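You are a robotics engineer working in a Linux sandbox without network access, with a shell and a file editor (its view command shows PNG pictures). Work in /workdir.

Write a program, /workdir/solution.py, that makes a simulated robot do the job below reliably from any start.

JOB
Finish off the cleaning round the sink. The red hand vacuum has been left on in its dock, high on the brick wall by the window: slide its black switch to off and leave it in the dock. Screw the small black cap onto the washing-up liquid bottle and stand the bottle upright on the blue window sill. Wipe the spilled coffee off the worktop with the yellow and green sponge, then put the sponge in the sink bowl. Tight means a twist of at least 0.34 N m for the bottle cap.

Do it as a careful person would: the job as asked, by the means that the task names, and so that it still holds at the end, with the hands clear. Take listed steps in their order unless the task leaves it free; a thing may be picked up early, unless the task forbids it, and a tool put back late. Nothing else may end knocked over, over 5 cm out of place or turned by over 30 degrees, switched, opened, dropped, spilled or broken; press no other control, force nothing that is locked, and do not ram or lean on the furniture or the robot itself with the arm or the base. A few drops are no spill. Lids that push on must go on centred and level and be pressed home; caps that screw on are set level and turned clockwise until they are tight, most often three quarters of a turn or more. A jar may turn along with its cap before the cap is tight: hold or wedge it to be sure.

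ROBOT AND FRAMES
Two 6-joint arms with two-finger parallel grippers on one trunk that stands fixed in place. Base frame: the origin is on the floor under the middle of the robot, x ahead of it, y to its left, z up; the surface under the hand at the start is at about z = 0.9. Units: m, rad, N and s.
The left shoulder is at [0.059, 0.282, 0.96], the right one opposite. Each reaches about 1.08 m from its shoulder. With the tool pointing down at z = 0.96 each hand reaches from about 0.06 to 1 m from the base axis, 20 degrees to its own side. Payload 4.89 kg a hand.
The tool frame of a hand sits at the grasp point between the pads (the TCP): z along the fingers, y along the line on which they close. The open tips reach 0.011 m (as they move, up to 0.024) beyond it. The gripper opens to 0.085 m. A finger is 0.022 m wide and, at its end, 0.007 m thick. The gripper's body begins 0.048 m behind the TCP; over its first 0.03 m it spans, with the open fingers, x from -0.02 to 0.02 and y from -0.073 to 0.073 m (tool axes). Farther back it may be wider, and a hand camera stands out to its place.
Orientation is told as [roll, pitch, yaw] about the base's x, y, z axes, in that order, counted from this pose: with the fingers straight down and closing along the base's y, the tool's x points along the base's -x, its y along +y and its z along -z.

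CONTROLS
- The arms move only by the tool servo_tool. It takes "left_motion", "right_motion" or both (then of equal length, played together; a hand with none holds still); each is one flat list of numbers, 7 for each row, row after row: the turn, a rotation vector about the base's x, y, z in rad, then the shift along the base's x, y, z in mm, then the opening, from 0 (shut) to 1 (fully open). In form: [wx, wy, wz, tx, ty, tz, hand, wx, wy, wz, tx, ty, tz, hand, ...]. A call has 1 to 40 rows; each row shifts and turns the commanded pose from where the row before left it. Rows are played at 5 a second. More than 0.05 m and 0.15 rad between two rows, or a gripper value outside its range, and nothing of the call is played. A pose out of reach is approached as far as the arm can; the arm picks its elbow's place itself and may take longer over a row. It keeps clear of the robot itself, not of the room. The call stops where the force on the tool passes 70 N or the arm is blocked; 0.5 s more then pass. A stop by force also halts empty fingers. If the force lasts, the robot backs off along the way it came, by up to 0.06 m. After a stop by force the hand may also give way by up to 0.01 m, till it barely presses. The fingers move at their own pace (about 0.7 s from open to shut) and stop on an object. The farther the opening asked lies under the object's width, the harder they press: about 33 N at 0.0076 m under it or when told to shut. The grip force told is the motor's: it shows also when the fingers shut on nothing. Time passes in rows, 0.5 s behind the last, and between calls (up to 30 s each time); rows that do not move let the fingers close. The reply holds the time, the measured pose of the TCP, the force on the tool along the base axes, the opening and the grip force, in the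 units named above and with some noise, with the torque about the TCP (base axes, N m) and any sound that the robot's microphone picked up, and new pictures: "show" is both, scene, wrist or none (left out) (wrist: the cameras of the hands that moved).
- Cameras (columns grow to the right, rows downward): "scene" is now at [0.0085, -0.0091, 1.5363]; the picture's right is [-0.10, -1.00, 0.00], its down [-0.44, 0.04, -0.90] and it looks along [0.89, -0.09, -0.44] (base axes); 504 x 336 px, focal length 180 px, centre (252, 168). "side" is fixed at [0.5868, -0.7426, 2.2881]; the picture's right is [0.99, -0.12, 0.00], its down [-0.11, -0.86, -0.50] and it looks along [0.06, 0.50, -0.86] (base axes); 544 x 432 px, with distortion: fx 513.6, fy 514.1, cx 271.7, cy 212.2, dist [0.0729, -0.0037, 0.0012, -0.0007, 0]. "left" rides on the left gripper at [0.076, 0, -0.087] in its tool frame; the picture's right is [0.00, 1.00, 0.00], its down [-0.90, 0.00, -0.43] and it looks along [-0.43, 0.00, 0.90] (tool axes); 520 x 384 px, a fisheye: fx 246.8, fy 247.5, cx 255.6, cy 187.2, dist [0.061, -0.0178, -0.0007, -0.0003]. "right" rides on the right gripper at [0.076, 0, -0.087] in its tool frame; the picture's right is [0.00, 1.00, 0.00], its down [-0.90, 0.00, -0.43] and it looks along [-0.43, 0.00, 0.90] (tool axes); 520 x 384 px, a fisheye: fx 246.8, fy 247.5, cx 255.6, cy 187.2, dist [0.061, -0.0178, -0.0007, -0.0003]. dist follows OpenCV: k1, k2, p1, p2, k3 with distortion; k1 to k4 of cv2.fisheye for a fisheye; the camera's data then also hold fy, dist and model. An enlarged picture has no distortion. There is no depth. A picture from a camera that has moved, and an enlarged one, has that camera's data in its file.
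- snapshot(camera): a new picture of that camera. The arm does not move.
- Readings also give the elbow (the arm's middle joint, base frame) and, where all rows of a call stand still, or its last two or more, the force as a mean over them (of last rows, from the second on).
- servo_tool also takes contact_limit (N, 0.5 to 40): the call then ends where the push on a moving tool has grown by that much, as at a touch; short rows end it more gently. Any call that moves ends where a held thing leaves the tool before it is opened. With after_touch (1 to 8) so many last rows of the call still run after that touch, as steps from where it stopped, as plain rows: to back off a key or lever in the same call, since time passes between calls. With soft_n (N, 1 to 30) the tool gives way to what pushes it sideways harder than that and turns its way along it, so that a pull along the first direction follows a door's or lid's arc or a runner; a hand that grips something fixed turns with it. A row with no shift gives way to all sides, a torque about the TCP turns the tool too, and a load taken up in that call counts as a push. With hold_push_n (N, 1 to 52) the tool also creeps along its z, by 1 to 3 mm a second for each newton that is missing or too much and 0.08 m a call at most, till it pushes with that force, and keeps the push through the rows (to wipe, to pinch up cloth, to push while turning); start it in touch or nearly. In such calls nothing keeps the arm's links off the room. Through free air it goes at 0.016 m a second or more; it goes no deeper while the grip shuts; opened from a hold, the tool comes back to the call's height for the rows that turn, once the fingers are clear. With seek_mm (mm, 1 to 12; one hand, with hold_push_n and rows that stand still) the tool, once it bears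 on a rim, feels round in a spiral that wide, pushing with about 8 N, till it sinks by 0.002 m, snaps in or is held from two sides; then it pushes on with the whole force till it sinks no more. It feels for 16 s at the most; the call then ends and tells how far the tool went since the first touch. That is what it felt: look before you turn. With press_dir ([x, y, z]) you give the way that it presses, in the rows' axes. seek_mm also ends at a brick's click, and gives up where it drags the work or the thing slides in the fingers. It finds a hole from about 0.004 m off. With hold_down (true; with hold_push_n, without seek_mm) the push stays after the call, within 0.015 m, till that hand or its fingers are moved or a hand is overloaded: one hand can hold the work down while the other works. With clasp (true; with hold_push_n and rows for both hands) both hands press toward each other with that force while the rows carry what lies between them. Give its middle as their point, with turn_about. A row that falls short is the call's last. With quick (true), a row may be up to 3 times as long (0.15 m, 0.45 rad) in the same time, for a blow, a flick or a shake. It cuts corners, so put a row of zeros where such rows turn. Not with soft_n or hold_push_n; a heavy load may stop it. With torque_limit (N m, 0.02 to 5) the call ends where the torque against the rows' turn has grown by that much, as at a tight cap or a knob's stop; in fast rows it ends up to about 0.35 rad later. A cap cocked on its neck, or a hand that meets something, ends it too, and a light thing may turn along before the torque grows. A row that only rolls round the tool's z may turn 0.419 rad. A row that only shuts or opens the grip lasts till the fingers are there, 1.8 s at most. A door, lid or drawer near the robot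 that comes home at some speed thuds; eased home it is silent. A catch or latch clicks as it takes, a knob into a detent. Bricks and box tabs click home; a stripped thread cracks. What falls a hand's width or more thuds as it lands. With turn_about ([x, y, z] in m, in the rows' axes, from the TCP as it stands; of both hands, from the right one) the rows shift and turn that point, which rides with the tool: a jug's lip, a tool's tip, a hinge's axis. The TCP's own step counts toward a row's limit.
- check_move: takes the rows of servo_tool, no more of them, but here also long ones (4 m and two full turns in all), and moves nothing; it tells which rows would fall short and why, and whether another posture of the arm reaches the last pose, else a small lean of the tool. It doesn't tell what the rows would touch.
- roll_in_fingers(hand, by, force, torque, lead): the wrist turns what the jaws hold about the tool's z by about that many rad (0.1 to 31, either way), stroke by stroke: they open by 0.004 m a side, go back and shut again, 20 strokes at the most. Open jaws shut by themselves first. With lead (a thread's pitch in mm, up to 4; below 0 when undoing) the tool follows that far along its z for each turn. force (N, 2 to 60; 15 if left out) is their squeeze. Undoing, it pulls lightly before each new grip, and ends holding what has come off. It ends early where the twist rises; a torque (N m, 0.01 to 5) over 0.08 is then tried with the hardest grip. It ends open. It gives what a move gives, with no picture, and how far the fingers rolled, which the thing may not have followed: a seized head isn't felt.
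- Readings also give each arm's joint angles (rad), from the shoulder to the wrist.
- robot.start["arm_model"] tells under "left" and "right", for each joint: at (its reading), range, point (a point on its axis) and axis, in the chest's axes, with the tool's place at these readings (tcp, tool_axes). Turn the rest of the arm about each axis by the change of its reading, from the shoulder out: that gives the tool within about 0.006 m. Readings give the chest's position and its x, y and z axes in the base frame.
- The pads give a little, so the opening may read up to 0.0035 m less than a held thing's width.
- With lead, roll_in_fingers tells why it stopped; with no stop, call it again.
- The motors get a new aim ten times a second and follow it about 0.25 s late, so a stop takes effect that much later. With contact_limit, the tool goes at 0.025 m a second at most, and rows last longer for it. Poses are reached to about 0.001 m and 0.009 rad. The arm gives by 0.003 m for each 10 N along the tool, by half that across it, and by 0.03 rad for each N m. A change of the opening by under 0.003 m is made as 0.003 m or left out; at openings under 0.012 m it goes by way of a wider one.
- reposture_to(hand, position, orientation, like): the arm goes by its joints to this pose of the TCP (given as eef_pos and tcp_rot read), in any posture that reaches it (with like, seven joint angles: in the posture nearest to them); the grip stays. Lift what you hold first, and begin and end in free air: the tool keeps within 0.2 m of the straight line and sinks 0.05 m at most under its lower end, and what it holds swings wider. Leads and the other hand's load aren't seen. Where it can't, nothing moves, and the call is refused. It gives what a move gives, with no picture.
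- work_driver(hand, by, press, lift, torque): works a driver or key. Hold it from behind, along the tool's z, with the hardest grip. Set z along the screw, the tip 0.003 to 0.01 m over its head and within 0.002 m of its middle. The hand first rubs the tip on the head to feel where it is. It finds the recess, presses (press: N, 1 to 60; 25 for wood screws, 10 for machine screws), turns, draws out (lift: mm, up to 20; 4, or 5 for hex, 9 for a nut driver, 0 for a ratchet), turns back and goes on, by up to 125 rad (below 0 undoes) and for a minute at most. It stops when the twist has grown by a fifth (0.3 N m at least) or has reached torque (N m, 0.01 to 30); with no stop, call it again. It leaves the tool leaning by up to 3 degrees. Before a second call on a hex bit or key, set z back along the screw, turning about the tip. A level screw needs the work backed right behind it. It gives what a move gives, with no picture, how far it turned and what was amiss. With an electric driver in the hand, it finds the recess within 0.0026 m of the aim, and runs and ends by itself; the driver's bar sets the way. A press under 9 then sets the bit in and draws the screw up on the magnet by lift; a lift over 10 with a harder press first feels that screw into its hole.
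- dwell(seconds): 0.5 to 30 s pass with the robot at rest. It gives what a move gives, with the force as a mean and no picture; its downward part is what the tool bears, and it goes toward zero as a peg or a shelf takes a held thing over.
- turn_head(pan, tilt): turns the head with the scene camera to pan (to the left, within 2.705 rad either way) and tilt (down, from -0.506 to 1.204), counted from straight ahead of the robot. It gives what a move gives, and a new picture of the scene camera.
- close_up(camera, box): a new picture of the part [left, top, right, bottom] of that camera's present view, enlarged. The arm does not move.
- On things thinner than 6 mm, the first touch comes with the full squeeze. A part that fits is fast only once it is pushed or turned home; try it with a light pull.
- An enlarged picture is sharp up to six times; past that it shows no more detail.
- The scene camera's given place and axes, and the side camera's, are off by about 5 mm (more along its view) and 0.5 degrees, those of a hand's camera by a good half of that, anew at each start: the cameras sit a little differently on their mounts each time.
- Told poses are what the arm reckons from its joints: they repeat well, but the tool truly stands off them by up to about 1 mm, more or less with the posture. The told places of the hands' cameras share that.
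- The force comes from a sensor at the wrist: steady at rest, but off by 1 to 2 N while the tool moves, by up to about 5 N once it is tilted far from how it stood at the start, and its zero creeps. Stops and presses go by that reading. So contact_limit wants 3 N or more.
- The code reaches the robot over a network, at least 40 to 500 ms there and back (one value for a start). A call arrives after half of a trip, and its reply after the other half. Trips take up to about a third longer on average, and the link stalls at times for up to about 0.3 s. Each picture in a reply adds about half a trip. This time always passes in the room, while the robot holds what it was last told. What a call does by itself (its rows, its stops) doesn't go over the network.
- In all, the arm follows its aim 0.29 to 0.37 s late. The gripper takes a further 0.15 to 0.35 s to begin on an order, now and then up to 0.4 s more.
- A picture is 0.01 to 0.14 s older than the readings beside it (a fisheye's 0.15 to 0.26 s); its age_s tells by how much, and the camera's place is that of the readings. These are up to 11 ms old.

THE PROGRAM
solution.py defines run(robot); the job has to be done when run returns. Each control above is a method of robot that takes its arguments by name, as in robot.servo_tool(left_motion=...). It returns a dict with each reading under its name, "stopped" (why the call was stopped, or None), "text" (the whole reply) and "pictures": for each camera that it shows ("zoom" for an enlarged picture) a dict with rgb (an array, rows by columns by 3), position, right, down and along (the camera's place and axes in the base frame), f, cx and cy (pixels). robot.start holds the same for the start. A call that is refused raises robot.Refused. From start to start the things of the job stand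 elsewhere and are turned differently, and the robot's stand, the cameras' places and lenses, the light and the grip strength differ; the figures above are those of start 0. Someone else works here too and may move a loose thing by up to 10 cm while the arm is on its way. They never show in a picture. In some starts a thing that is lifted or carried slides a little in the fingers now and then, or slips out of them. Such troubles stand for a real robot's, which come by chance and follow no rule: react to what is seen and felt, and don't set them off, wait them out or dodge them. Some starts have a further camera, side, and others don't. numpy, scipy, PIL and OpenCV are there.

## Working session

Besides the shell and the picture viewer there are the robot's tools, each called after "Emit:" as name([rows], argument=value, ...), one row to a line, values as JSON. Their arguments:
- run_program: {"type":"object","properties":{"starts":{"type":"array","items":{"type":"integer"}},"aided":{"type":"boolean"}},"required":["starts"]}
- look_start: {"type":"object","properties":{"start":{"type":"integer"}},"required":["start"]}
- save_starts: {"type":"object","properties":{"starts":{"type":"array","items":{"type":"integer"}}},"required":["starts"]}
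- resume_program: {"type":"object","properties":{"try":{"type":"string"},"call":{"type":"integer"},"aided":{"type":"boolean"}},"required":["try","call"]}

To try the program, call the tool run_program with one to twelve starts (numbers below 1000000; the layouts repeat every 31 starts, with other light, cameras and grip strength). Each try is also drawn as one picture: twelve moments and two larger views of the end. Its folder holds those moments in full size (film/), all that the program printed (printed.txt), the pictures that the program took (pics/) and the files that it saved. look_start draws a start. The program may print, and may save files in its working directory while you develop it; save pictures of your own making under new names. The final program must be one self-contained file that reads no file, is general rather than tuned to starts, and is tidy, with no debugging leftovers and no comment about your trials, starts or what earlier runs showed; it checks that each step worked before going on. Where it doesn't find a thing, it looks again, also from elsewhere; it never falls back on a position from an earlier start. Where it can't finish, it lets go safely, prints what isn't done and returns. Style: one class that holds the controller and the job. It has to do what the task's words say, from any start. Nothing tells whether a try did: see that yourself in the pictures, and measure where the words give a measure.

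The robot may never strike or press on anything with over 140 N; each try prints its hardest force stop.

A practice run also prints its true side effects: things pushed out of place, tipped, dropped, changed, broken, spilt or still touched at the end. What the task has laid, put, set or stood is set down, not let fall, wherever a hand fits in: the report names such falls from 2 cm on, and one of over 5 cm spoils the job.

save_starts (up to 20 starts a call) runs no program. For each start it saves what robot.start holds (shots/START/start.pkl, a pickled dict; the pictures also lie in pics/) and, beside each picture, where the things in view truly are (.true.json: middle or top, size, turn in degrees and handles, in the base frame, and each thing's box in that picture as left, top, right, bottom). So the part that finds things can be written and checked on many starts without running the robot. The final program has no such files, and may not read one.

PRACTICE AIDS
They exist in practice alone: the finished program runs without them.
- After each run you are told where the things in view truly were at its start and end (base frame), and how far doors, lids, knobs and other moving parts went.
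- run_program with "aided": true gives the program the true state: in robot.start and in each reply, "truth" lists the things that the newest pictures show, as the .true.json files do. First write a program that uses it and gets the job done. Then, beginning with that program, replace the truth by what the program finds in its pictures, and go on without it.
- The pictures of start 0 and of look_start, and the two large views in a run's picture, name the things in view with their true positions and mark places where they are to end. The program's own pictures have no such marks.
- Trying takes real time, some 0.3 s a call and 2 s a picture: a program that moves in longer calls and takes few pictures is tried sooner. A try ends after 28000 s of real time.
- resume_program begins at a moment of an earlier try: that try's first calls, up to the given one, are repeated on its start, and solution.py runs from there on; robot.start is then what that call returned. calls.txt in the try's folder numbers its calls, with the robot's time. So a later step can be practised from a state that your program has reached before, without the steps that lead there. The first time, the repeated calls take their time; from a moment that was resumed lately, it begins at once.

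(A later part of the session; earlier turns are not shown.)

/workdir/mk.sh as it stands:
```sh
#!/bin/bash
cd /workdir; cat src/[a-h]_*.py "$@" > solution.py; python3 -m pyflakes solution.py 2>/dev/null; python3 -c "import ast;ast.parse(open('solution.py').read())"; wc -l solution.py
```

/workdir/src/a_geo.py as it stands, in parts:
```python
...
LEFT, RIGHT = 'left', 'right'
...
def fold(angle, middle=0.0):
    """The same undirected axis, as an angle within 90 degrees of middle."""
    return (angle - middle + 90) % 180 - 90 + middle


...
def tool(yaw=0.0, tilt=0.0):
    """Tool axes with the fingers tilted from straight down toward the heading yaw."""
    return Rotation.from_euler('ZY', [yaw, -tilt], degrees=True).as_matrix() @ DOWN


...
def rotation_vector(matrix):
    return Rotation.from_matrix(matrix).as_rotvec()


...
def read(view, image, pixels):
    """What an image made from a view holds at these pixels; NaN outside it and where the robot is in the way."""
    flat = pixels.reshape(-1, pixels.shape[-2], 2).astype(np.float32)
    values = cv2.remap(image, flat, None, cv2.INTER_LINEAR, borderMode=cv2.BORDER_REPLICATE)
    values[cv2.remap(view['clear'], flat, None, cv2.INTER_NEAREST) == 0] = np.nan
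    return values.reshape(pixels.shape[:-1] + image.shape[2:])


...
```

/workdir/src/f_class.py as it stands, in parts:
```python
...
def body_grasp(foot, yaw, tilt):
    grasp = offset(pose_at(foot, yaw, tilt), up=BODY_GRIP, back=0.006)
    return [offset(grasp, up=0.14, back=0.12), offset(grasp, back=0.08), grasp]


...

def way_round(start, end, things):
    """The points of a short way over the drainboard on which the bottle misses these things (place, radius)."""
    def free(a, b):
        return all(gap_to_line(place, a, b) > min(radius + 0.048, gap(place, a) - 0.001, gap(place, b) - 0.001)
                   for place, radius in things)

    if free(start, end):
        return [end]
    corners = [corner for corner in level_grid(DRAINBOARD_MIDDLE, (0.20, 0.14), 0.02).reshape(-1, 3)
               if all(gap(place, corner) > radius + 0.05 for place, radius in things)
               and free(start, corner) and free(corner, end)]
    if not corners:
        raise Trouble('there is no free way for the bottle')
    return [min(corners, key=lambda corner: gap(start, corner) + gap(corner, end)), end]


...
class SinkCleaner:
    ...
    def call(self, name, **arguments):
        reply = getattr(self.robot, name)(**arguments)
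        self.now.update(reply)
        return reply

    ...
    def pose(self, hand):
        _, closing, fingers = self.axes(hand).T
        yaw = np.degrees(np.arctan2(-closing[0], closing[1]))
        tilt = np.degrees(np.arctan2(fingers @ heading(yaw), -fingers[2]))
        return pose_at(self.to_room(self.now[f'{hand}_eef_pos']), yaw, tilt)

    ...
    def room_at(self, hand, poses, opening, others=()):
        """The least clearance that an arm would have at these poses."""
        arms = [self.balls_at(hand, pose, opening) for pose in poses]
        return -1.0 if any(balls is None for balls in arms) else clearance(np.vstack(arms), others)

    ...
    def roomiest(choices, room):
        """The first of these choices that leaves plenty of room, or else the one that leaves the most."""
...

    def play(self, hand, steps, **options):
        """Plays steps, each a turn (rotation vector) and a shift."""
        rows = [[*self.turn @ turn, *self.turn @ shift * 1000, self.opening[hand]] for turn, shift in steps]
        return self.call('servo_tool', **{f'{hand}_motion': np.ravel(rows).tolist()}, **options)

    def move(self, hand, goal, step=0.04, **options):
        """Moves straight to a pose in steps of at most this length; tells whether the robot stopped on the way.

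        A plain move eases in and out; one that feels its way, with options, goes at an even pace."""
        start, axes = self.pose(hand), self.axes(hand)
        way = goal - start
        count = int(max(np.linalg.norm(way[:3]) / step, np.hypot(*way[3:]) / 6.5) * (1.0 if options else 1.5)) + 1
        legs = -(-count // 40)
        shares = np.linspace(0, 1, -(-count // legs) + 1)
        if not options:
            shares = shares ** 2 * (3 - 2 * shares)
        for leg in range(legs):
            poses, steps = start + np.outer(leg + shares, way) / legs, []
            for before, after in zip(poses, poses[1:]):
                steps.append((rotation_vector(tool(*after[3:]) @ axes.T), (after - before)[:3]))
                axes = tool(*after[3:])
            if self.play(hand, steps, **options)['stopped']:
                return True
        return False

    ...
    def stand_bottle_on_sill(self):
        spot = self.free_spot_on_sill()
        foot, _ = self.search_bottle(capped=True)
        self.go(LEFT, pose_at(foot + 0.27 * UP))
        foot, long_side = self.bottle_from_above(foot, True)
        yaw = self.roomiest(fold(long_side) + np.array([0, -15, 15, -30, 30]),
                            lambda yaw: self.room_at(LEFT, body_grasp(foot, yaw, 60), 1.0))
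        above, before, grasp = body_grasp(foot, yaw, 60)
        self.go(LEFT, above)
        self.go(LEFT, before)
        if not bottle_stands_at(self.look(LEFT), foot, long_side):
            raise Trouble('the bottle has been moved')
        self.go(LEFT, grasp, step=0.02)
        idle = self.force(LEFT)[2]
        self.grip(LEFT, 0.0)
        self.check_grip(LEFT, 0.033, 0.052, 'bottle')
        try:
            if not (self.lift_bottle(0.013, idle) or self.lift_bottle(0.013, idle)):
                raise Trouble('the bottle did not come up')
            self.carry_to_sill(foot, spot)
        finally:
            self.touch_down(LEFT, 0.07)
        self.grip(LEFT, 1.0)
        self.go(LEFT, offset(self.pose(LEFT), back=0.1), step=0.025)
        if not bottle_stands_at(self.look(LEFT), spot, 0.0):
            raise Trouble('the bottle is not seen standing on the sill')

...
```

```bash
cd /workdir && cat src/b_sink.py src/c_bottle.py src/e_rest.py; cat hook.py
```

```text
# Finding things in pictures

def find_sink(views):
    """The steel sink's middle and heading, from its edge against the wood; None if it isn't seen."""
    pitch = 0.004
    grid = level_grid([0.65, 0.0, WORKTOP], (0.48, 0.76), pitch)
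    warmth = [np.clip(sample(view, colour[..., 1] - colour[..., 2], grid), -0.02, 0.3)
              for view in views for colour in [log_colour(view)]]
    slopes = []
    for axis in (0, 1):
        slope = np.array([np.roll(w, -2, axis) - np.roll(w, 2, axis) for w in warmth])
        slopes.append(np.nansum(slope, 0) / np.maximum(np.isfinite(slope).sum(0), 1))
    along = np.linspace(-0.95, 0.95, 120)
    sides = [(np.outer(along, np.eye(2)[1 - axis]) + sign * np.eye(2)[axis]) * SINK_HALF
             for axis in (0, 1) for sign in (-1, 1)]
    normals = np.repeat([[-1, 0], [1, 0], [0, -1], [0, 1]], len(along), 0)
    reach = np.array([80, 110])
    best, found = 0.055, None
    for yaw in np.arange(-15, 15.1, 0.5):
        turn = about_z(yaw)[:2, :2]
        cells = tuple((np.rint(np.vstack(sides) @ turn.T / pitch).astype(int) + reach).T)
        score = 0
        for slope, weights in zip(slopes, (normals @ turn.T).T):
            pattern = np.zeros(2 * reach + 1, np.float32)
            np.add.at(pattern, cells, weights / len(weights))
            score = score + cv2.matchTemplate(slope.astype(np.float32), pattern, cv2.TM_CCORR)
        score = cv2.GaussianBlur(score, (0, 0), 1.0)
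        cell = np.unravel_index(np.argmax(score), score.shape)
        if score[cell] > best:
            best, found = score[cell], (at_height(grid[tuple(cell + reach)], 0.0), yaw)
    return found


def shifted(image, offset):
    """The image as read from this many cells further on."""
    return cv2.warpAffine(image, np.float32([[1, 0, offset[1]], [0, 1, offset[0]]]), image.shape[::-1],
                          flags=cv2.INTER_LINEAR | cv2.WARP_INVERSE_MAP, borderMode=cv2.BORDER_REPLICATE)


def peaks(score, count, spacing):
    """The cells of the highest local maxima."""
    score = score.astype(np.float32)
    tops = np.argwhere(score >= cv2.dilate(score, np.ones((spacing, spacing), np.uint8)))
    return [tuple(cell) for cell in tops[np.argsort(-score[tuple(tops.T)])[:count]]]


def collar_likeness(view, feet):
    """For each point of a level grid, how well the dark collar of a bottle standing there shows."""
    pitch = feet[1, 0, 0] - feet[0, 0, 0]
    grid = feet + COLLAR_HEIGHT * UP
    light = sample(view, log_colour(view, 0.5).mean(-1), grid)
    toward = view['position'] - grid.mean((0, 1))
    width = 0.0028 + 0.6 * np.linalg.norm(toward) / view['f']
    total, weights = 0, 0
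    for way in circle(36):
        inner, ring, outer = (shifted(light, way * (COLLAR_RADIUS + step) / pitch) for step in (-width, 0, width))
        weight = 1.0 if way @ toward > -0.3 * np.hypot(*toward[:2]) else 0.3
        total = total + weight * np.nan_to_num(np.tanh((np.minimum(inner, outer) - ring) / 0.4))
        weights += weight
    return cv2.GaussianBlur(total / weights, (0, 0), 0.0005 / pitch)


def cap_likeness(view, feet):
    """For each point of a level grid, how well a cap standing there shows: round all round, dark and even."""
    pitch = feet[1, 0, 0] - feet[0, 0, 0]
    toward = view['position'] - feet
    per_pixel = np.linalg.norm(toward.mean((0, 1))) / view['f']
    light = log_colour(view, max(0.6, 0.0006 / per_pixel)).mean(-1)
    low, top = sample(view, light, feet), sample(view, light, feet + CAP_HEIGHT * UP)
    slopes = [np.gradient(plane, axis=(0, 1)) for plane in (low, top)]
    slopes = [[np.nan_to_num(part / (np.hypot(*slope) + 8 * pitch)) for part in slope] for slope in slopes]
    outward = []
    for way in circle(32):
        skirt, rim = (shifted(np.float32(way[0] * x + way[1] * y), way * CAP_RADIUS / pitch) for x, y in slopes)
        outward.append(np.where(toward @ way > 0, np.maximum(skirt, rim), rim) ** 3)
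    sectors = np.reshape(outward, (8, 4) + top.shape).mean(1)
    edge = np.sort([cv2.GaussianBlur(sector, (0, 0), 0.0008 / pitch) for sector in sectors], 0)[1:6].mean(0)
    size = 2 * int((0.85 * CAP_RADIUS - per_pixel) / pitch) + 1
    disc = cv2.getStructuringElement(cv2.MORPH_ELLIPSE, (size, size)).astype(np.float32)
    face = np.nan_to_num(top - np.percentile(light, 70), nan=1.0)
    mean, square = (cv2.filter2D(image, -1, disc / disc.sum()) for image in (face, face ** 2))
    return edge - np.sqrt(np.maximum(square - mean ** 2, 0)) - 0.5 * np.maximum(mean + 0.4, 0)


def best_place(likeness, view, foot, half, pitch):
    """The place within half of foot at which a likeness is highest, and its value there."""
    feet = level_grid(foot, half + 0.02, pitch)
    score = np.where(np.abs(feet - foot).max(-1) <= half, likeness(view, feet), -1)
    cell = np.unravel_index(np.argmax(score), score.shape)
    return feet[cell], float(score[cell])


def outline_contrast(view, image, points, band):
    """Along the convex outline of the points, how much higher the image is just inside than just outside."""
    hull = cv2.convexHull(project(view, points).astype(np.float32))[:, 0]
    hull = np.vstack([hull, hull[:1]])
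    run = np.r_[0, np.cumsum(np.linalg.norm(np.diff(hull, axis=0), axis=1))]
    edge = np.stack([np.interp(np.linspace(0, run[-1], 100, endpoint=False), run, hull[:, k]) for k in (0, 1)], -1)
    normal = (np.roll(edge, -1, 0) - np.roll(edge, 1, 0))[:, ::-1] * [1, -1]
    normal /= np.linalg.norm(normal, axis=1, keepdims=True) + 1e-9
    inside, outside = read(view, image, np.array([edge - band * normal, edge + band * normal]))
    return np.nan_to_num(inside - outside)


def fit_bottle(view, stands):
    """Of these stands (foot, heading of the long side), the one whose pale green outline fits best, and how well."""
    colour = log_colour(view)
    green, light = colour @ GREEN, colour.mean(-1)
    tints, edges = np.zeros((2, len(stands)))
    for index, (foot, yaw) in enumerate(stands):
        per_mm = view['f'] / np.linalg.norm(view['position'] - foot - 0.1 * UP) / 1000
        oval = circle(24) * [1, BOTTLE_FLATNESS, 0] @ about_z(yaw).T
        points = np.vstack([foot + oval * half + height * UP for height, half in BOTTLE_PROFILE])
        tints[index] = np.tanh(outline_contrast(view, green, points, 1.5 + 3 * per_mm) / 0.05).mean()
        edges[index] = np.tanh(np.abs(outline_contrast(view, light, points, 1 + per_mm)) / 0.2).mean()
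    best = np.argmax(tints + 0.5 * edges)
    return stands[best], float(tints[best])


def bottle_stands_at(view, foot, yaw):
    """Whether a view from the side shows the bottle upright at this place."""
    across = heading(yaw + 90)
    return fit_bottle(view, [(foot + step * across, yaw) for step in np.linspace(-0.008, 0.008, 9)])[1] > 0.3


def find_bottle(view, foot, half, capped):
    """The bottle standing upright within half of foot, as its foot and heading; None if it isn't seen."""
    feet = level_grid(foot, half + 0.02, 0.001)
    top = cap_likeness(view, feet + (CAPPED_HEIGHT - CAP_HEIGHT) * UP) if capped else collar_likeness(view, feet)
    green = log_colour(view) @ GREEN
    size = 0.02 * view['f'] / np.linalg.norm(view['position'] - foot - 0.1 * UP)
    green = np.tanh((green - cv2.GaussianBlur(green, (0, 0), 2.5 * size)) / 0.04)
    green = cv2.GaussianBlur(green, (0, 0), 0.5 * size)
    body = np.mean([np.nan_to_num(sample(view, green, feet + height * UP)) for height in (0.045, 0.085, 0.125)], 0)
    best, found = 0.65, None
    for cell in peaks(top + body, 5, 15):
        stand, fit = fit_bottle(view, [(feet[cell], yaw) for yaw in range(0, 180, 5)])
        if top[cell] > 0.18 and fit > 0.28 and min(top[cell], 0.5) + fit > best:
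            best, found = min(top[cell], 0.5) + fit, stand
    return found


def find_cap(view, foot, half, least):
    """The cap standing within half of foot, as its foot and a heading; None if nothing is at least so like it."""
    feet = level_grid(foot, half + 0.02, 0.001)
    score = cap_likeness(view, feet)
    for cell in peaks(score, 3, 41):
        if score[cell] > least and gap(feet[cell], WASTE_KNOB) > 0.03:
            return on_counter(feet[cell]), 0.0
    return None


def find_sponge(view, foot, half):
    """The sponge lying green side up within half of foot, as its foot and heading; None if it isn't seen."""
    pitch = 0.002
    grid = level_grid(foot + SPONGE_HEIGHT * UP, half + 0.07, pitch)
    colour = log_colour(view)
    green = np.nan_to_num(np.clip((sample(view, colour[..., 1] - colour[..., 0], grid) + 0.05) / 0.4, 0, 1), nan=0.3)
    cells = level_grid(np.zeros(3), 0.07, pitch)
    best, found = 0.5, None
    for yaw in range(0, 180, 4):
        beyond = (np.abs(cells @ about_z(yaw))[..., :2] - SPONGE_HALF).max(-1)
        inside, around = (beyond < -0.001) & (beyond > -0.015), (beyond > 0.001) & (beyond < 0.012)
        score = cv2.filter2D(green, -1, inside / inside.sum() - around / around.sum())
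        cell = np.unravel_index(np.argmax(score), score.shape)
        if score[cell] > best:
            best, found = score[cell], (at_height(grid[cell], foot[2]), float(yaw))
    return found


def find_coffee(view, middle, half, least):
    """The points within half of middle that lie in brown patches of at least this area, and the share that is seen."""
    grid = level_grid(middle, half, 0.002)
    colour = sample(view, log_colour(view, 1.2), grid)
    seen = np.isfinite(colour[..., 0])
    if not seen.any():
        return np.zeros((0, 3)), 0.0
    red, green, blue = np.moveaxis(np.nan_to_num(colour - np.median(colour[seen], 0)), -1, 0)
    brown = ((red - blue > 0.25) & (red - green > 0.08) & (green - blue > 0.08)).astype(np.uint8)
    _, labels, patches, _ = cv2.connectedComponentsWithStats(brown)
    return grid[(labels > 0) & (patches[labels, cv2.CC_STAT_AREA] >= least / 0.002 ** 2)], float(seen.mean())


def find_switch(view, near, half):
    """Where the black switch on the red handle appears on the upright plane through near; None if it isn't seen."""
    pitch = 0.0005
    grid = near + level_grid(np.zeros(3), half + 0.03, pitch)[..., [2, 1, 0]]
    colour = log_colour(view, 0.6)
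    red = np.nan_to_num(np.clip((sample(view, colour[..., 0] - colour[..., 1], grid) - 0.2) / 0.5, 0, 1), nan=0.4)

    def box(height, width, up=0.0, left=0.0):
        size = (2 * int(width / pitch / 2) + 1, 2 * int(height / pitch / 2) + 1)
        return shifted(cv2.blur(red, size), (up / pitch, left / pitch))

    ends = np.minimum(box(0.012, 0.012, up=0.022), box(0.012, 0.012, up=-0.022))
    sides = (box(0.024, 0.004, left=0.0125) + box(0.024, 0.004, left=-0.0125)) / 2
    score = 0.7 * ends + 0.3 * sides - box(0.030, 0.019)
    cell = np.unravel_index(np.argmax(score), score.shape)
    return grid[cell] if score[cell] > 0.45 else None


def blue_share(view, spot):
    """How much of the sill round a spot shows its bare blue paint."""
    colour = log_colour(view)
    return float(np.mean(sample(view, colour[..., 2] - colour[..., 0], level_grid(spot, (0.02, 0.05), 0.002)) > 0.15))


# ---- development only ----
import json, sys, time, traceback
_log = open('log.txt', 'w'); _pics = []; _T = {}; _me = [None]; _n = [0]
BOT, CAP = 'washing-up liquid bottle', 'bottle cap'
def L(*a, show=False):
    line = f"#{_n[0]} t={_me[0].now['t']:.0f} " + ' '.join(str(np.round(x, 4).tolist()) if isinstance(x, (np.ndarray, float, np.floating)) else str(x) for x in a)
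    _log.write(line + '\n'); _log.flush()
    if show: print(line)
def _who():
    f = sys._getframe(2); names = []
    while f:
        if f.f_locals.get('self') is _me[0] and f.f_code.co_name not in ('call', 'play', 'attempt', 'do_job', '_call', '_view', '_step', '_attempt', 'move', 'go'): names.append(f.f_code.co_name)
        f = f.f_back
    return '/'.join(names[::-1])
def _true(name):
    t = _T.get(name)
    return None if t is None else (np.round(_me[0].to_room(t['centre']), 4).tolist(), t.get('yaw'), t.get('tilt'))
_call0, _view0, _attempt0 = SinkCleaner.call, SinkCleaner.view, SinkCleaner.attempt
def _call(self, name, **k):
    _n[0] += 1
    r = _call0(self, name, **k)
    for t in r.get('truth') or []: _T[t['name']] = t
    ex = [l[:200] for l in r['text'].split('\n') if not l.startswith(('left_', 'right_', 'chest', 'head pan', 't:', 'right joints allow', 'left joints allow')) and l.strip()]
    if name in ('servo_tool', 'dwell'):
        for h in (LEFT, RIGHT):
            if h + '_motion' in k or (name == 'dwell' and self.opening[h] < 1):
                L(_who(), h[0], self.pose(h)[:3], self.pose(h)[3:].round(), 'F', r.get(h + '_mean force') if name == 'dwell' else r[h + '_contact_force'], 'T', r[h + '_wrist_torque'], 'w', r[h + '_width'], 'g', r[h + '_grasp_force'], *[e for e in ex if name != 'dwell'])
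    if any(w in r['text'] for w in ('thud', 'left the tool', 'leant', 'crack', 'out of reach')): L('EVENT', _who(), ex, show=True)
    return r
def _view(self, picture, camera, hidden=()):
    v = _view0(self, picture, camera, hidden)
    _pics.append(dict(tag=_who(), cam=camera, n=_n[0], pos=[float(x) for x in picture['position']], f=float(picture['f']), origin=self.origin.tolist(), turn=self.turn.tolist(), opening=self.opening.get(camera), hidden=np.array([b for h in (LEFT, RIGHT) if h != camera for b in self.arm_balls(h) if b[2] > 1.08] + list(hidden)).round(4).tolist(), truth={k: _T[k] for k in (BOT, CAP, 'sponge', 'vacuum switch') if k in _T}))
    return v
def _attempt(self, step, *a, **k):
    def _step():
        try: step()
        except (Trouble, self.robot.Refused) as e:
            L('TROUBLE', step.__name__, repr(e)[:200], show=True); raise
        L('OK', step.__name__)
    return _attempt0(self, _step, *a, **k)
SinkCleaner.call, SinkCleaner.view, SinkCleaner.attempt = _call, _view, _attempt
def _wrap(name, thing):
    f = globals()[name]
    def g(*a, **k):
        t0 = time.process_time(); r = f(*a, **k)
        s = (len(r[0]), round(r[1], 2)) if name == 'find_coffee' else [np.round(x, 4).tolist() for x in r] if isinstance(r, (tuple, list)) else r
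        L('   ', name, s, 'true', thing and _true(thing), f'{time.process_time() - t0:.1f}s')
        return r
    globals()[name] = g
for _a in (('find_sink', None), ('find_bottle', BOT), ('find_cap', CAP), ('best_place', BOT), ('find_sponge', 'sponge'), ('find_coffee', None), ('find_switch', 'vacuum switch'), ('blue_share', None), ('bottle_stands_at', BOT), ('crossing', None), ('way_round', None)): _wrap(*_a)
def run(robot):
    me = _me[0] = SinkCleaner(robot)
    for t in robot.start.get('truth') or []: _T[t['name']] = t
    try:
        globals().get('DEV', SinkCleaner.do_job)(me)
        L('END', show=True)
    except Exception:
        L(traceback.format_exc(), show=True)
    finally:
        json.dump(_pics, open('log.json', 'w'))
```

```bash
cd /workdir && python3 - <<'E'
import re
s=open('src/f_class.py').read()
s=s.replace('''    def play(self, hand, steps, **options):
        """Plays steps, each a turn (rotation vector) and a shift."""
        rows = [[*self.turn @ turn, *self.turn @ shift * 1000, self.opening[hand]] for turn, shift in steps]
        return self.call('servo_tool', **{f'{hand}_motion': np.ravel(rows).tolist()}, **options)
''','''    def motion(self, hand, steps):
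        """The rows for steps, each a turn (rotation vector) and a shift."""
        rows = [[*self.turn @ turn, *self.turn @ shift * 1000, self.opening[hand]] for turn, shift in steps]
        return {f'{hand}_motion': np.ravel(rows).tolist()}

    def play(self, hand, steps, **options):
        return self.call('servo_tool', **self.motion(hand, steps), **options)

    def reaches(self, hand, poses):
        """Whether the robot finds these poses, one after the other, in a hand's reach."""
        steps = steps_through(self.axes(hand), [self.pose(hand), *poses])
        return 'every row is in reach' in self.robot.check_move(**self.motion(hand, steps))['text']
''')
s=s.replace('''        start, axes = self.pose(hand), self.axes(hand)
        way = goal - start
''','''        start = self.pose(hand)
        way = goal - start
''')
s=s.replace('''            poses, steps = start + np.outer(leg + shares, way) / legs, []
            for before, after in zip(poses, poses[1:]):
                steps.append((rotation_vector(tool(*after[3:]) @ axes.T), (after - before)[:3]))
                axes = tool(*after[3:])
            if self.play(hand, steps, **options)['stopped']:
''','''            steps = steps_through(self.axes(hand), start + np.outer(leg + shares, way) / legs)
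            if self.play(hand, steps, **options)['stopped']:
''')
s=s.replace('''def way_round(start, end, things):''','''def steps_through(axes, poses):
    """The turns and shifts that take a hand, which has these axes at the first pose, through the others."""
    turned = [axes] + [tool(*pose[3:]) for pose in poses[1:]]
    return [(rotation_vector(turned[k + 1] @ turned[k].T), (poses[k + 1] - poses[k])[:3]) for k in range(len(poses) - 1)]


def way_round(start, end, things):''')
s=s.replace('''        yaw = self.roomiest(fold(long_side) + np.array([0, -15, 15, -30, 30]),
                            lambda yaw: self.room_at(LEFT, body_grasp(foot, yaw, 60), 1.0))
        above, before, grasp = body_grasp(foot, yaw, 60)
''','''        above, before, grasp = self.roomiest(
            [body_grasp(foot, min(fold(long_side), 20) + turn, 60) for turn in (0, -10, 10, -20, 20, -30)],
            lambda poses: self.room_at(LEFT, poses, 1.0) if self.reaches(LEFT, poses) else -1.0)
''')
open('src/f_class.py','w').write(s)
E
./mk.sh hook.py
```

```text
1151 solution.py
```

Emit:
run_program(starts=[15,16,17,18,19,20,21,22], aided=true)

```text
start 15: the program ran to its end; ended at 281 s after 162 calls; force stops 0; side effects: none; picture: runs/016_start15/film.png
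truly, at the start (base frame, m): vacuum switch middle [0.809, -0.442, 1.683], slid to 0.009 (shut 0.0, open 0.009); washing-up liquid bottle middle [0.541, 0.231, 0.985], turned 22.0 degrees; window sill top [0.974, 0.05, 0.93], turned -90.0 degrees; sponge middle [0.742, -0.384, 0.916]; sink bowl top [0.631, -0.121, 0.74], turned -90.0 degrees; roll of sandwich bags middle [0.718, 0.518, 1.242], turned -90.0 degrees; bottle cap middle [0.53, 0.34, 0.907], turned -90.0 degrees; roll of freezer bags middle [0.743, 0.553, 1.255], turned -90.0 degrees; tap spout middle [0.762, 0.033, 1.148], turned to 0.0 degrees (shut -15.0, open 95.0); waste knob middle [0.468, 0.079, 0.908], turned to -0.0 degrees (shut 0.0, open 70.0); roll of bin bags middle [0.743, 0.602, 1.257], turned -90.0 degrees; ice cube bag box middle [0.742, 0.602, 1.295], turned 0.0 degrees; washing soda box middle [0.685, 0.684, 1.298], turned -90.0 degrees; tap lever middle [0.784, -0.007, 1.012], turned to 0.0 degrees (shut 0.0, open 30.0); soap pump middle [0.896, 0.496, 1.134], slid to -0.0 (shut 0.0, open 0.013)
truly, at the end (base frame, m): vacuum switch middle [0.812, -0.442, 1.674], slid to 0.0 (shut 0.0, open 0.009); washing-up liquid bottle middle [0.975, 0.257, 1.018], turned -5.0 degrees; window sill top [0.974, 0.05, 0.93], turned -90.0 degrees; sponge middle [0.603, -0.175, 0.756]; sink bowl top [0.631, -0.121, 0.74], turned -90.0 degrees; tap spout middle [0.762, 0.033, 1.148], turned to 0.0 degrees (shut -15.0, open 95.0); ice cube bag box middle [0.742, 0.602, 1.295], turned 0.0 degrees; waste knob middle [0.468, 0.079, 0.908], turned to -0.0 degrees (shut 0.0, open 70.0); tap lever middle [0.784, -0.007, 1.012], turned to 0.0 degrees (shut 0.0, open 30.0); soap pump middle [0.896,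 0.496, 1.134], slid to -0.0 (shut 0.0, open 0.013); tap temperature collar middle [0.784, 0.01, 0.963], turned to -0.0 degrees (shut -30.0, open 45.0); bottle cap middle [0.975, 0.257, 1.1], turned 101.0 degrees; capsule lid middle [0.727, -0.682, 1.113], turned to -0.0 degrees (shut 0.0, open 95.0); washing soda box middle [0.685, 0.684, 1.298], turned -90.0 degrees
truly, parts that move: vacuum switch slides from 0 (shut) to 9 (open) mm: 9 at the start, 0 to 9 on the way, 0 at the end; tap spout turns from -15 (shut) to 95 (open) degrees: 0 at the start, 0 to 0 on the way, 0 at the end; waste knob turns from 0 (shut) to 70 (open) degrees: -0 at the start, -0 to -0 on the way, -0 at the end; tap lever turns from 0 (shut) to 30 (open) degrees: 0 at the start, 0 to 0 on the way, 0 at the end; soap pump slides from 0 (shut) to 13 (open) mm: -0 at the start, -0 to -0 on the way, -0 at the end; tap temperature collar turns from -30 (shut) to 45 (open) degrees: -0 at the start, -0 to -0 on the way, -0 at the end; capsule lid turns from 0 (shut) to 95 (open) degrees: -0 at the start, -0 to -0 on the way, -0 at the end; waste pin slides from 0 (shut) to 11 (open) mm: -0 at the start, -0 to -0 on the way, -0 at the end
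#161 t=281 END

start 16: the program ran to its end; ended at 414 s after 239 calls; force stops 0; side effects: none; picture: runs/016_start16/film.png
truly, at the start (base frame, m): vacuum switch middle [0.809, -0.442, 1.683], slid to 0.009 (shut 0.0, open 0.009); washing-up liquid bottle middle [0.495, 0.2, 0.985], turned 52.0 degrees; window sill top [0.974, 0.05, 0.93], turned -90.0 degrees; sponge middle [0.698, -0.421, 0.916]; sink bowl top [0.631, -0.121, 0.74], turned -90.0 degrees; roll of sandwich bags middle [0.718, 0.518, 1.242], turned -90.0 degrees; bottle cap middle [0.53, 0.34, 0.907], turned -90.0 degrees; roll of freezer bags middle [0.743, 0.553, 1.255], turned -90.0 degrees; tap spout middle [0.762, 0.033, 1.148], turned to 0.0 degrees (shut -15.0, open 95.0); waste knob middle [0.468, 0.079, 0.908], turned to -0.0 degrees (shut 0.0, open 70.0); roll of bin bags middle [0.743, 0.602, 1.257], turned -90.0 degrees; ice cube bag box middle [0.742, 0.602, 1.295], turned 0.0 degrees; washing soda box middle [0.685, 0.684, 1.298], turned -90.0 degrees; tap lever middle [0.784, -0.007, 1.012], turned to 0.0 degrees (shut 0.0, open 30.0); soap pump middle [0.896, 0.496, 1.134], slid to -0.0 (shut 0.0, open 0.013)
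truly, at the end (base frame, m): washing-up liquid bottle middle [0.976, 0.26, 1.018], turned 6.0 degrees; window sill top [0.974, 0.05, 0.93], turned -90.0 degrees; sponge middle [0.599, -0.17, 0.756]; sink bowl top [0.631, -0.121, 0.74], turned -90.0 degrees; roll of sandwich bags middle [0.718, 0.518, 1.242], turned -90.0 degrees; tap spout middle [0.762, 0.033, 1.148], turned to 0.0 degrees (shut -15.0, open 95.0); roll of freezer bags middle [0.743, 0.553, 1.255], turned -90.0 degrees; roll of bin bags middle [0.743, 0.602, 1.257], turned -90.0 degrees; ice cube bag box middle [0.742, 0.602, 1.295], turned 0.0 degrees; waste knob middle [0.468, 0.079, 0.908], turned to -0.0 degrees (shut 0.0, open 70.0); tap lever middle [0.784, -0.007, 1.012], turned to 0.0 degrees (shut 0.0, open 30.0); soap pump middle [0.896, 0.496, 1.134], slid to -0.0 (shut 0.0, open 0.013); washing soda box middle [0.685, 0.684, 1.298], turned -90.0 degrees; tap temperature collar middle [0.784, 0.01, 0.963], turned to -0.0 degrees (shut -30.0, open 45.0)
truly, parts that move: vacuum switch slides from 0 (shut) to 9 (open) mm: 9 at the start, -0 to 9 on the way, -0 at the end; tap spout turns from -15 (shut) to 95 (open) degrees: 0 at the start, 0 to 0 on the way, 0 at the end; waste knob turns from 0 (shut) to 70 (open) degrees: -0 at the start, -0 to -0 on the way, -0 at the end; tap lever turns from 0 (shut) to 30 (open) degrees: 0 at the start, 0 to 0 on the way, 0 at the end; soap pump slides from 0 (shut) to 13 (open) mm: -0 at the start, -0 to -0 on the way, -0 at the end; tap temperature collar turns from -30 (shut) to 45 (open) degrees: -0 at the start, -0 to -0 on the way, -0 at the end; waste pin slides from 0 (shut) to 11 (open) mm: -0 at the start, -0 to -0 on the way, -0 at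 the end; window handle turns from 0 (shut) to 180 (open) degrees: 0 at the start, 0 to 0 on the way, 0 at the end
#50 t=80 TROUBLE cap_bottle Trouble('the bottle stands askew')
#238 t=413 END

start 17: the program ran to its end; ended at 303 s after 164 calls; force stops 0; side effects: none; picture: runs/016_start17/film.png
truly, at the start (base frame, m): vacuum switch middle [0.809, -0.442, 1.683], slid to 0.009 (shut 0.0, open 0.009); washing-up liquid bottle middle [0.718, 0.321, 0.985], turned -160.0 degrees; window sill top [0.974, 0.05, 0.93], turned -90.0 degrees; sponge middle [0.714, -0.496, 0.916]; sink bowl top [0.631, -0.121, 0.74], turned -90.0 degrees; bottle cap middle [0.53, 0.34, 0.907], turned -90.0 degrees; roll of freezer bags middle [0.743, 0.553, 1.255], turned -90.0 degrees; tap spout middle [0.762, 0.033, 1.148], turned to 0.0 degrees (shut -15.0, open 95.0); waste knob middle [0.468, 0.079, 0.908], turned to -0.0 degrees (shut 0.0, open 70.0); roll of bin bags middle [0.743, 0.602, 1.257], turned -90.0 degrees; ice cube bag box middle [0.742, 0.602, 1.295], turned 0.0 degrees; washing soda box middle [0.685, 0.684, 1.298], turned -90.0 degrees; tap lever middle [0.784, -0.007, 1.012], turned to 0.0 degrees (shut 0.0, open 30.0); soap pump middle [0.896, 0.496, 1.134], slid to -0.0 (shut 0.0, open 0.013)
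truly, at the end (base frame, m): vacuum switch middle [0.809, -0.442, 1.674], slid to 0.0 (shut 0.0, open 0.009); washing-up liquid bottle middle [0.973, 0.26, 1.018], turned 177.0 degrees; window sill top [0.974, 0.05, 0.93], turned -90.0 degrees; sponge middle [0.599, -0.17, 0.756]; sink bowl top [0.631, -0.121, 0.74], turned -90.0 degrees; tap spout middle [0.762, 0.033, 1.148], turned to 0.0 degrees (shut -15.0, open 95.0); roll of freezer bags middle [0.743, 0.553, 1.255], turned -90.0 degrees; roll of bin bags middle [0.743, 0.602, 1.257], turned -90.0 degrees; waste knob middle [0.468, 0.079, 0.908], turned to -0.0 degrees (shut 0.0, open 70.0); tap lever middle [0.784, -0.007, 1.012], turned to 0.0 degrees (shut 0.0, open 30.0); soap pump middle [0.896, 0.496, 1.134], slid to -0.0 (shut 0.0, open 0.013); washing soda box middle [0.685, 0.684, 1.298], turned -90.0 degrees; tap temperature collar middle [0.784, 0.01, 0.963], turned to -0.0 degrees (shut -30.0, open 45.0); bottle cap middle [0.973, 0.26, 1.1], turned 103.0 degrees
truly, parts that move: vacuum switch slides from 0 (shut) to 9 (open) mm: 9 at the start, 0 to 9 on the way, 0 at the end; tap spout turns from -15 (shut) to 95 (open) degrees: 0 at the start, 0 to 0 on the way, 0 at the end; waste knob turns from 0 (shut) to 70 (open) degrees: -0 at the start, -0 to -0 on the way, -0 at the end; tap lever turns from 0 (shut) to 30 (open) degrees: 0 at the start, 0 to 0 on the way, 0 at the end; soap pump slides from 0 (shut) to 13 (open) mm: -0 at the start, -0 to -0 on the way, -0 at the end; tap temperature collar turns from -30 (shut) to 45 (open) degrees: -0 at the start, -0 to -0 on the way, -0 at the end; right stop valve turns from 0 (shut) to 360 (open) degrees: 360 at the start, 360 to 360 on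 the way, 360 at the end; left stop valve turns from 0 (shut) to 360 (open) degrees: 360 at the start, 360 to 360 on the way, 360 at the end
#163 t=303 END

start 18: the program ran to its end; ended at 310 s after 164 calls; force stops 0; side effects: none; picture: runs/016_start18/film.png
truly, at the start (base frame, m): vacuum switch middle [0.809, -0.442, 1.683], slid to 0.009 (shut 0.0, open 0.009); washing-up liquid bottle middle [0.691, 0.193, 0.985], turned 171.0 degrees; window sill top [0.974, 0.05, 0.93], turned -90.0 degrees; sponge middle [0.647, -0.494, 0.916]; sink bowl top [0.631, -0.121, 0.74], turned -90.0 degrees; bottle cap middle [0.53, 0.34, 0.907], turned -90.0 degrees; roll of freezer bags middle [0.743, 0.553, 1.255], turned -90.0 degrees; tap spout middle [0.762, 0.033, 1.148], turned to 0.0 degrees (shut -15.0, open 95.0); waste knob middle [0.468, 0.079, 0.908], turned to -0.0 degrees (shut 0.0, open 70.0); roll of bin bags middle [0.743, 0.602, 1.257], turned -90.0 degrees; ice cube bag box middle [0.742, 0.602, 1.295], turned 0.0 degrees; washing soda box middle [0.685, 0.684, 1.298], turned -90.0 degrees; tap lever middle [0.784, -0.007, 1.012], turned to 0.0 degrees (shut 0.0, open 30.0); soap pump middle [0.896, 0.496, 1.134], slid to -0.0 (shut 0.0, open 0.013)
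truly, at the end (base frame, m): vacuum switch middle [0.811, -0.442, 1.674], slid to 0.0001 (shut 0.0, open 0.009); washing-up liquid bottle middle [0.974, 0.26, 1.018], turned -176.0 degrees; window sill top [0.974, 0.05, 0.93], turned -90.0 degrees; sponge middle [0.606, -0.169, 0.756]; sink bowl top [0.631, -0.121, 0.74], turned -90.0 degrees; tap spout middle [0.762, 0.033, 1.148], turned to 0.0 degrees (shut -15.0, open 95.0); waste knob middle [0.468, 0.079, 0.908], turned to -0.0 degrees (shut 0.0, open 70.0); soap pump middle [0.896, 0.496, 1.134], slid to -0.0 (shut 0.0, open 0.013); washing soda box middle [0.685, 0.684, 1.298], turned -90.0 degrees; bottle cap middle [0.974, 0.26, 1.1], turned 103.0 degrees; tap temperature collar middle [0.784, 0.01, 0.963], turned to -0.0 degrees (shut -30.0, open 45.0)
truly, parts that move: vacuum switch slides from 0 (shut) to 9 (open) mm: 9 at the start, 0.1 to 9 on the way, 0.1 at the end; tap spout turns from -15 (shut) to 95 (open) degrees: 0 at the start, 0 to 0 on the way, 0 at the end; waste knob turns from 0 (shut) to 70 (open) degrees: -0 at the start, -0 to -0 on the way, -0 at the end; tap lever turns from 0 (shut) to 30 (open) degrees: 0 at the start, 0 to 0 on the way, 0 at the end; soap pump slides from 0 (shut) to 13 (open) mm: -0 at the start, -0 to -0 on the way, -0 at the end; tap temperature collar turns from -30 (shut) to 45 (open) degrees: -0 at the start, -0 to -0 on the way, -0 at the end; right stop valve turns from 0 (shut) to 360 (open) degrees: 360 at the start, 360 to 360 on the way, 360 at the end; waste pin slides from 0 (shut) to 11 (open) mm: -0 at the start, -0 to -0 on the way, -0 at the end
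#163 t=310 END

start 19: the program ran to its end; ended at 303 s after 165 calls; force stops 0; side effects: none; picture: runs/016_start19/film.png
truly, at the start (base frame, m): vacuum switch middle [0.809, -0.442, 1.683], slid to 0.009 (shut 0.0, open 0.009); washing-up liquid bottle middle [0.714, 0.368, 0.985], turned 23.0 degrees; window sill top [0.974, 0.05, 0.93], turned -90.0 degrees; sponge middle [0.69, -0.511, 0.916]; sink bowl top [0.631, -0.121, 0.74], turned -90.0 degrees; bottle cap middle [0.53, 0.34, 0.907], turned -90.0 degrees; roll of freezer bags middle [0.743, 0.553, 1.255], turned -90.0 degrees; tap spout middle [0.762, 0.033, 1.148], turned to 0.0 degrees (shut -15.0, open 95.0); waste knob middle [0.468, 0.079, 0.908], turned to -0.0 degrees (shut 0.0, open 70.0); roll of bin bags middle [0.743, 0.602, 1.257], turned -90.0 degrees; ice cube bag box middle [0.742, 0.602, 1.295], turned 0.0 degrees; washing soda box middle [0.685, 0.684, 1.298], turned -90.0 degrees; soap pump middle [0.896, 0.496, 1.134], slid to -0.0 (shut 0.0, open 0.013)
truly, at the end (base frame, m): vacuum switch middle [0.81, -0.442, 1.674], slid to -0.0 (shut 0.0, open 0.009); washing-up liquid bottle middle [0.969, 0.259, 1.018], turned -4.0 degrees; window sill top [0.974, 0.05, 0.93], turned -90.0 degrees; sponge middle [0.603, -0.17, 0.756]; sink bowl top [0.631, -0.121, 0.74], turned -90.0 degrees; tap spout middle [0.762, 0.033, 1.148], turned to 0.0 degrees (shut -15.0, open 95.0); roll of freezer bags middle [0.743, 0.553, 1.255], turned -90.0 degrees; ice cube bag box middle [0.742, 0.602, 1.295], turned 0.0 degrees; waste knob middle [0.468, 0.079, 0.908], turned to -0.0 degrees (shut 0.0, open 70.0); soap pump middle [0.896, 0.496, 1.134], slid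 to -0.0 (shut 0.0, open 0.013); bottle cap middle [0.969, 0.259, 1.1], turned 102.0 degrees; washing soda box middle [0.685, 0.684, 1.298], turned -90.0 degrees; tap temperature collar middle [0.784, 0.01, 0.963], turned to -0.0 degrees (shut -30.0, open 45.0)
truly, parts that move: vacuum switch slides from 0 (shut) to 9 (open) mm: 9 at the start, -0 to 9 on the way, -0 at the end; tap spout turns from -15 (shut) to 95 (open) degrees: 0 at the start, 0 to 0 on the way, 0 at the end; waste knob turns from 0 (shut) to 70 (open) degrees: -0 at the start, -0 to -0 on the way, -0 at the end; soap pump slides from 0 (shut) to 13 (open) mm: -0 at the start, -0 to -0 on the way, -0 at the end; tap temperature collar turns from -30 (shut) to 45 (open) degrees: -0 at the start, -0 to -0 on the way, -0 at the end; tap lever turns from 0 (shut) to 30 (open) degrees: 0 at the start, 0 to 0 on the way, 0 at the end; right stop valve turns from 0 (shut) to 360 (open) degrees: 360 at the start, 360 to 360 on the way, 360 at the end; left stop valve turns from 0 (shut) to 360 (open) degrees: 360 at the start, 360 to 360 on the way, 360 at the end
#164 t=303 END

start 20: the program ran to its end; ended at 306 s after 163 calls; force stops 0; side effects: none; picture: runs/016_start20/film.png
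truly, at the start (base frame, m): vacuum switch middle [0.809, -0.442, 1.683], slid to 0.009 (shut 0.0, open 0.009); washing-up liquid bottle middle [0.754, 0.366, 0.986], turned -67.0 degrees; window sill top [0.974, 0.05, 0.93], turned -90.0 degrees; sponge middle [0.553, -0.561, 0.916]; sink bowl top [0.631, -0.121, 0.74], turned -90.0 degrees; roll of sandwich bags middle [0.718, 0.518, 1.242], turned -90.0 degrees; bottle cap middle [0.53, 0.34, 0.907], turned -90.0 degrees; roll of freezer bags middle [0.743, 0.553, 1.255], turned -90.0 degrees; tap spout middle [0.762, 0.033, 1.148], turned to 0.0 degrees (shut -15.0, open 95.0); waste knob middle [0.468, 0.079, 0.908], turned to -0.0 degrees (shut 0.0, open 70.0); roll of bin bags middle [0.743, 0.602, 1.257], turned -90.0 degrees; ice cube bag box middle [0.742, 0.602, 1.295], turned 0.0 degrees; washing soda box middle [0.685, 0.684, 1.298], turned -90.0 degrees; tap lever middle [0.784, -0.007, 1.012], turned to 0.0 degrees (shut 0.0, open 30.0); soap pump middle [0.896, 0.496, 1.134], slid to -0.0 (shut 0.0, open 0.013)
truly, at the end (base frame, m): vacuum switch middle [0.809, -0.442, 1.674], slid to 0.0001 (shut 0.0, open 0.009); washing-up liquid bottle middle [0.97, 0.267, 1.018], turned 3.0 degrees; window sill top [0.974, 0.05, 0.93], turned -90.0 degrees; sponge middle [0.605, -0.17, 0.756]; sink bowl top [0.631, -0.121, 0.74], turned -90.0 degrees; tap spout middle [0.762, 0.033, 1.148], turned to 0.0 degrees (shut -15.0, open 95.0); waste knob middle [0.468, 0.079, 0.908], turned to -0.0 degrees (shut 0.0, open 70.0); tap lever middle [0.784, -0.007, 1.012], turned to 0.0 degrees (shut 0.0, open 30.0); soap pump middle [0.896, 0.496, 1.134], slid to -0.0 (shut 0.0, open 0.013); capsule lid middle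 [0.727, -0.682, 1.113], turned to -0.0 degrees (shut 0.0, open 95.0); washing soda box middle [0.685, 0.684, 1.298], turned -90.0 degrees; bottle cap middle [0.97, 0.267, 1.1], turned 98.0 degrees; tap temperature collar middle [0.784, 0.01, 0.963], turned to -0.0 degrees (shut -30.0, open 45.0)
truly, parts that move: vacuum switch slides from 0 (shut) to 9 (open) mm: 9 at the start, 0.1 to 9 on the way, 0.1 at the end; tap spout turns from -15 (shut) to 95 (open) degrees: 0 at the start, 0 to 0 on the way, 0 at the end; waste knob turns from 0 (shut) to 70 (open) degrees: -0 at the start, -0 to -0 on the way, -0 at the end; tap lever turns from 0 (shut) to 30 (open) degrees: 0 at the start, 0 to 0 on the way, 0 at the end; soap pump slides from 0 (shut) to 13 (open) mm: -0 at the start, -0 to -0 on the way, -0 at the end; tap temperature collar turns from -30 (shut) to 45 (open) degrees: -0 at the start, -0 to -0 on the way, -0 at the end; capsule lid turns from 0 (shut) to 95 (open) degrees: -0 at the start, -0 to -0 on the way, -0 at the end; right stop valve turns from 0 (shut) to 360 (open) degrees: 360 at the start, 360 to 360 on the way, 360 at the end
#162 t=306 END

start 21: the program ran to its end; ended at 333 s after 179 calls; force stops 0; side effects: none; picture: runs/016_start21/film.png
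truly, at the start (base frame, m): vacuum switch middle [0.809, -0.442, 1.683], slid to 0.009 (shut 0.0, open 0.009); washing-up liquid bottle middle [0.605, 0.184, 0.985], turned 79.0 degrees; window sill top [0.974, 0.05, 0.93], turned -90.0 degrees; sponge middle [0.711, -0.378, 0.916]; sink bowl top [0.631, -0.121, 0.74], turned -90.0 degrees; bottle cap middle [0.53, 0.34, 0.907], turned -90.0 degrees; roll of freezer bags middle [0.743, 0.553, 1.255], turned -90.0 degrees; tap spout middle [0.762, 0.033, 1.148], turned to 0.0 degrees (shut -15.0, open 95.0); waste knob middle [0.468, 0.079, 0.908], turned to -0.0 degrees (shut 0.0, open 70.0); roll of bin bags middle [0.743, 0.602, 1.257], turned -90.0 degrees; ice cube bag box middle [0.742, 0.602, 1.295], turned 0.0 degrees; washing soda box middle [0.685, 0.684, 1.298], turned -90.0 degrees; tap lever middle [0.784, -0.007, 1.012], turned to 0.0 degrees (shut 0.0, open 30.0); soap pump middle [0.896, 0.496, 1.134], slid to -0.0 (shut 0.0, open 0.013)
truly, at the end (base frame, m): vacuum switch middle [0.812, -0.442, 1.674], slid to -0.0 (shut 0.0, open 0.009); washing-up liquid bottle middle [0.976, 0.259, 1.018], turned -4.0 degrees; window sill top [0.974, 0.05, 0.93], turned -90.0 degrees; sponge middle [0.601, -0.17, 0.756]; sink bowl top [0.631, -0.121, 0.74], turned -90.0 degrees; tap spout middle [0.762, 0.033, 1.148], turned to 0.0 degrees (shut -15.0, open 95.0); roll of freezer bags middle [0.743, 0.553, 1.255], turned -90.0 degrees; roll of bin bags middle [0.743, 0.602, 1.257], turned -90.0 degrees; ice cube bag box middle [0.742, 0.602, 1.295], turned 0.0 degrees; waste knob middle [0.468, 0.079, 0.908], turned to -0.0 degrees (shut 0.0, open 70.0); tap lever middle [0.784, -0.007, 1.012], turned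 to 0.0 degrees (shut 0.0, open 30.0); soap pump middle [0.896, 0.496, 1.134], slid to -0.0 (shut 0.0, open 0.013); washing soda box middle [0.685, 0.684, 1.298], turned -90.0 degrees; tap temperature collar middle [0.784, 0.01, 0.963], turned to -0.0 degrees (shut -30.0, open 45.0); bottle cap middle [0.976, 0.259, 1.1], turned 102.0 degrees
truly, parts that move: vacuum switch slides from 0 (shut) to 9 (open) mm: 9 at the start, 0 to 9 on the way, -0 at the end; tap spout turns from -15 (shut) to 95 (open) degrees: 0 at the start, 0 to 0 on the way, 0 at the end; waste knob turns from 0 (shut) to 70 (open) degrees: -0 at the start, -0 to -0 on the way, -0 at the end; tap lever turns from 0 (shut) to 30 (open) degrees: 0 at the start, 0 to 0 on the way, 0 at the end; soap pump slides from 0 (shut) to 13 (open) mm: -0 at the start, -0 to -0 on the way, -0 at the end; tap temperature collar turns from -30 (shut) to 45 (open) degrees: -0 at the start, -0 to -0 on the way, -0 at the end; waste pin slides from 0 (shut) to 11 (open) mm: -0 at the start, -0 to -0 on the way, -0 at the end; right stop valve turns from 0 (shut) to 360 (open) degrees: 360 at the start, 360 to 360 on the way, 360 at the end
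#43 t=64 TROUBLE cap_bottle Trouble('the bottle did not come up')
#178 t=333 END

start 22: the program ran to its end; ended at 307 s after 161 calls; force stops 0; side effects: none; picture: runs/016_start22/film.png
truly, at the start (base frame, m): vacuum switch middle [0.809, -0.442, 1.683], slid to 0.009 (shut 0.0, open 0.009); washing-up liquid bottle middle [0.512, 0.195, 0.985], turned 122.0 degrees; window sill top [0.974, 0.05, 0.93], turned -90.0 degrees; sponge middle [0.71, -0.397, 0.916]; sink bowl top [0.631, -0.121, 0.74], turned -90.0 degrees; bottle cap middle [0.53, 0.34, 0.907], turned -90.0 degrees; roll of freezer bags middle [0.743, 0.553, 1.255], turned -90.0 degrees; tap spout middle [0.762, 0.033, 1.148], turned to 0.0 degrees (shut -15.0, open 95.0); waste knob middle [0.468, 0.079, 0.908], turned to -0.0 degrees (shut 0.0, open 70.0); roll of bin bags middle [0.743, 0.602, 1.257], turned -90.0 degrees; ice cube bag box middle [0.742, 0.602, 1.295], turned 0.0 degrees; washing soda box middle [0.685, 0.684, 1.298], turned -90.0 degrees; tap lever middle [0.784, -0.007, 1.012], turned to 0.0 degrees (shut 0.0, open 30.0); soap pump middle [0.896, 0.496, 1.134], slid to -0.0 (shut 0.0, open 0.013)
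truly, at the end (base frame, m): vacuum switch middle [0.811, -0.442, 1.674], slid to -0.0 (shut 0.0, open 0.009); washing-up liquid bottle middle [0.975, 0.256, 1.018], turned -174.0 degrees; window sill top [0.974, 0.05, 0.93], turned -90.0 degrees; sponge middle [0.597, -0.173, 0.756]; sink bowl top [0.631, -0.121, 0.74], turned -90.0 degrees; tap spout middle [0.762, 0.033, 1.148], turned to 0.0 degrees (shut -15.0, open 95.0); waste knob middle [0.468, 0.079, 0.908], turned to -0.0 degrees (shut 0.0, open 70.0); tap lever middle [0.784, -0.007, 1.012], turned to 0.0 degrees (shut 0.0, open 30.0); soap pump middle [0.896, 0.496, 1.134], slid to -0.0 (shut 0.0, open 0.013); tap temperature collar middle [0.784, 0.01, 0.963], turned to -0.0 degrees (shut -30.0, open 45.0)
truly, parts that move: vacuum switch slides from 0 (shut) to 9 (open) mm: 9 at the start, -0 to 9 on the way, -0 at the end; tap spout turns from -15 (shut) to 95 (open) degrees: 0 at the start, 0 to 0 on the way, 0 at the end; waste knob turns from 0 (shut) to 70 (open) degrees: -0 at the start, -0 to -0 on the way, -0 at the end; tap lever turns from 0 (shut) to 30 (open) degrees: 0 at the start, 0 to 0 on the way, 0 at the end; soap pump slides from 0 (shut) to 13 (open) mm: -0 at the start, -0 to -0 on the way, -0 at the end; tap temperature collar turns from -30 (shut) to 45 (open) degrees: -0 at the start, -0 to -0 on the way, -0 at the end; waste pin slides from 0 (shut) to 11 (open) mm: -0 at the start, -0 to -0 on the way, -0 at the end; window handle turns from 0 (shut) to 180 (open) degrees: 0 at the start, 0 to 0 on the way, 0 at the end
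#160 t=307 END
```

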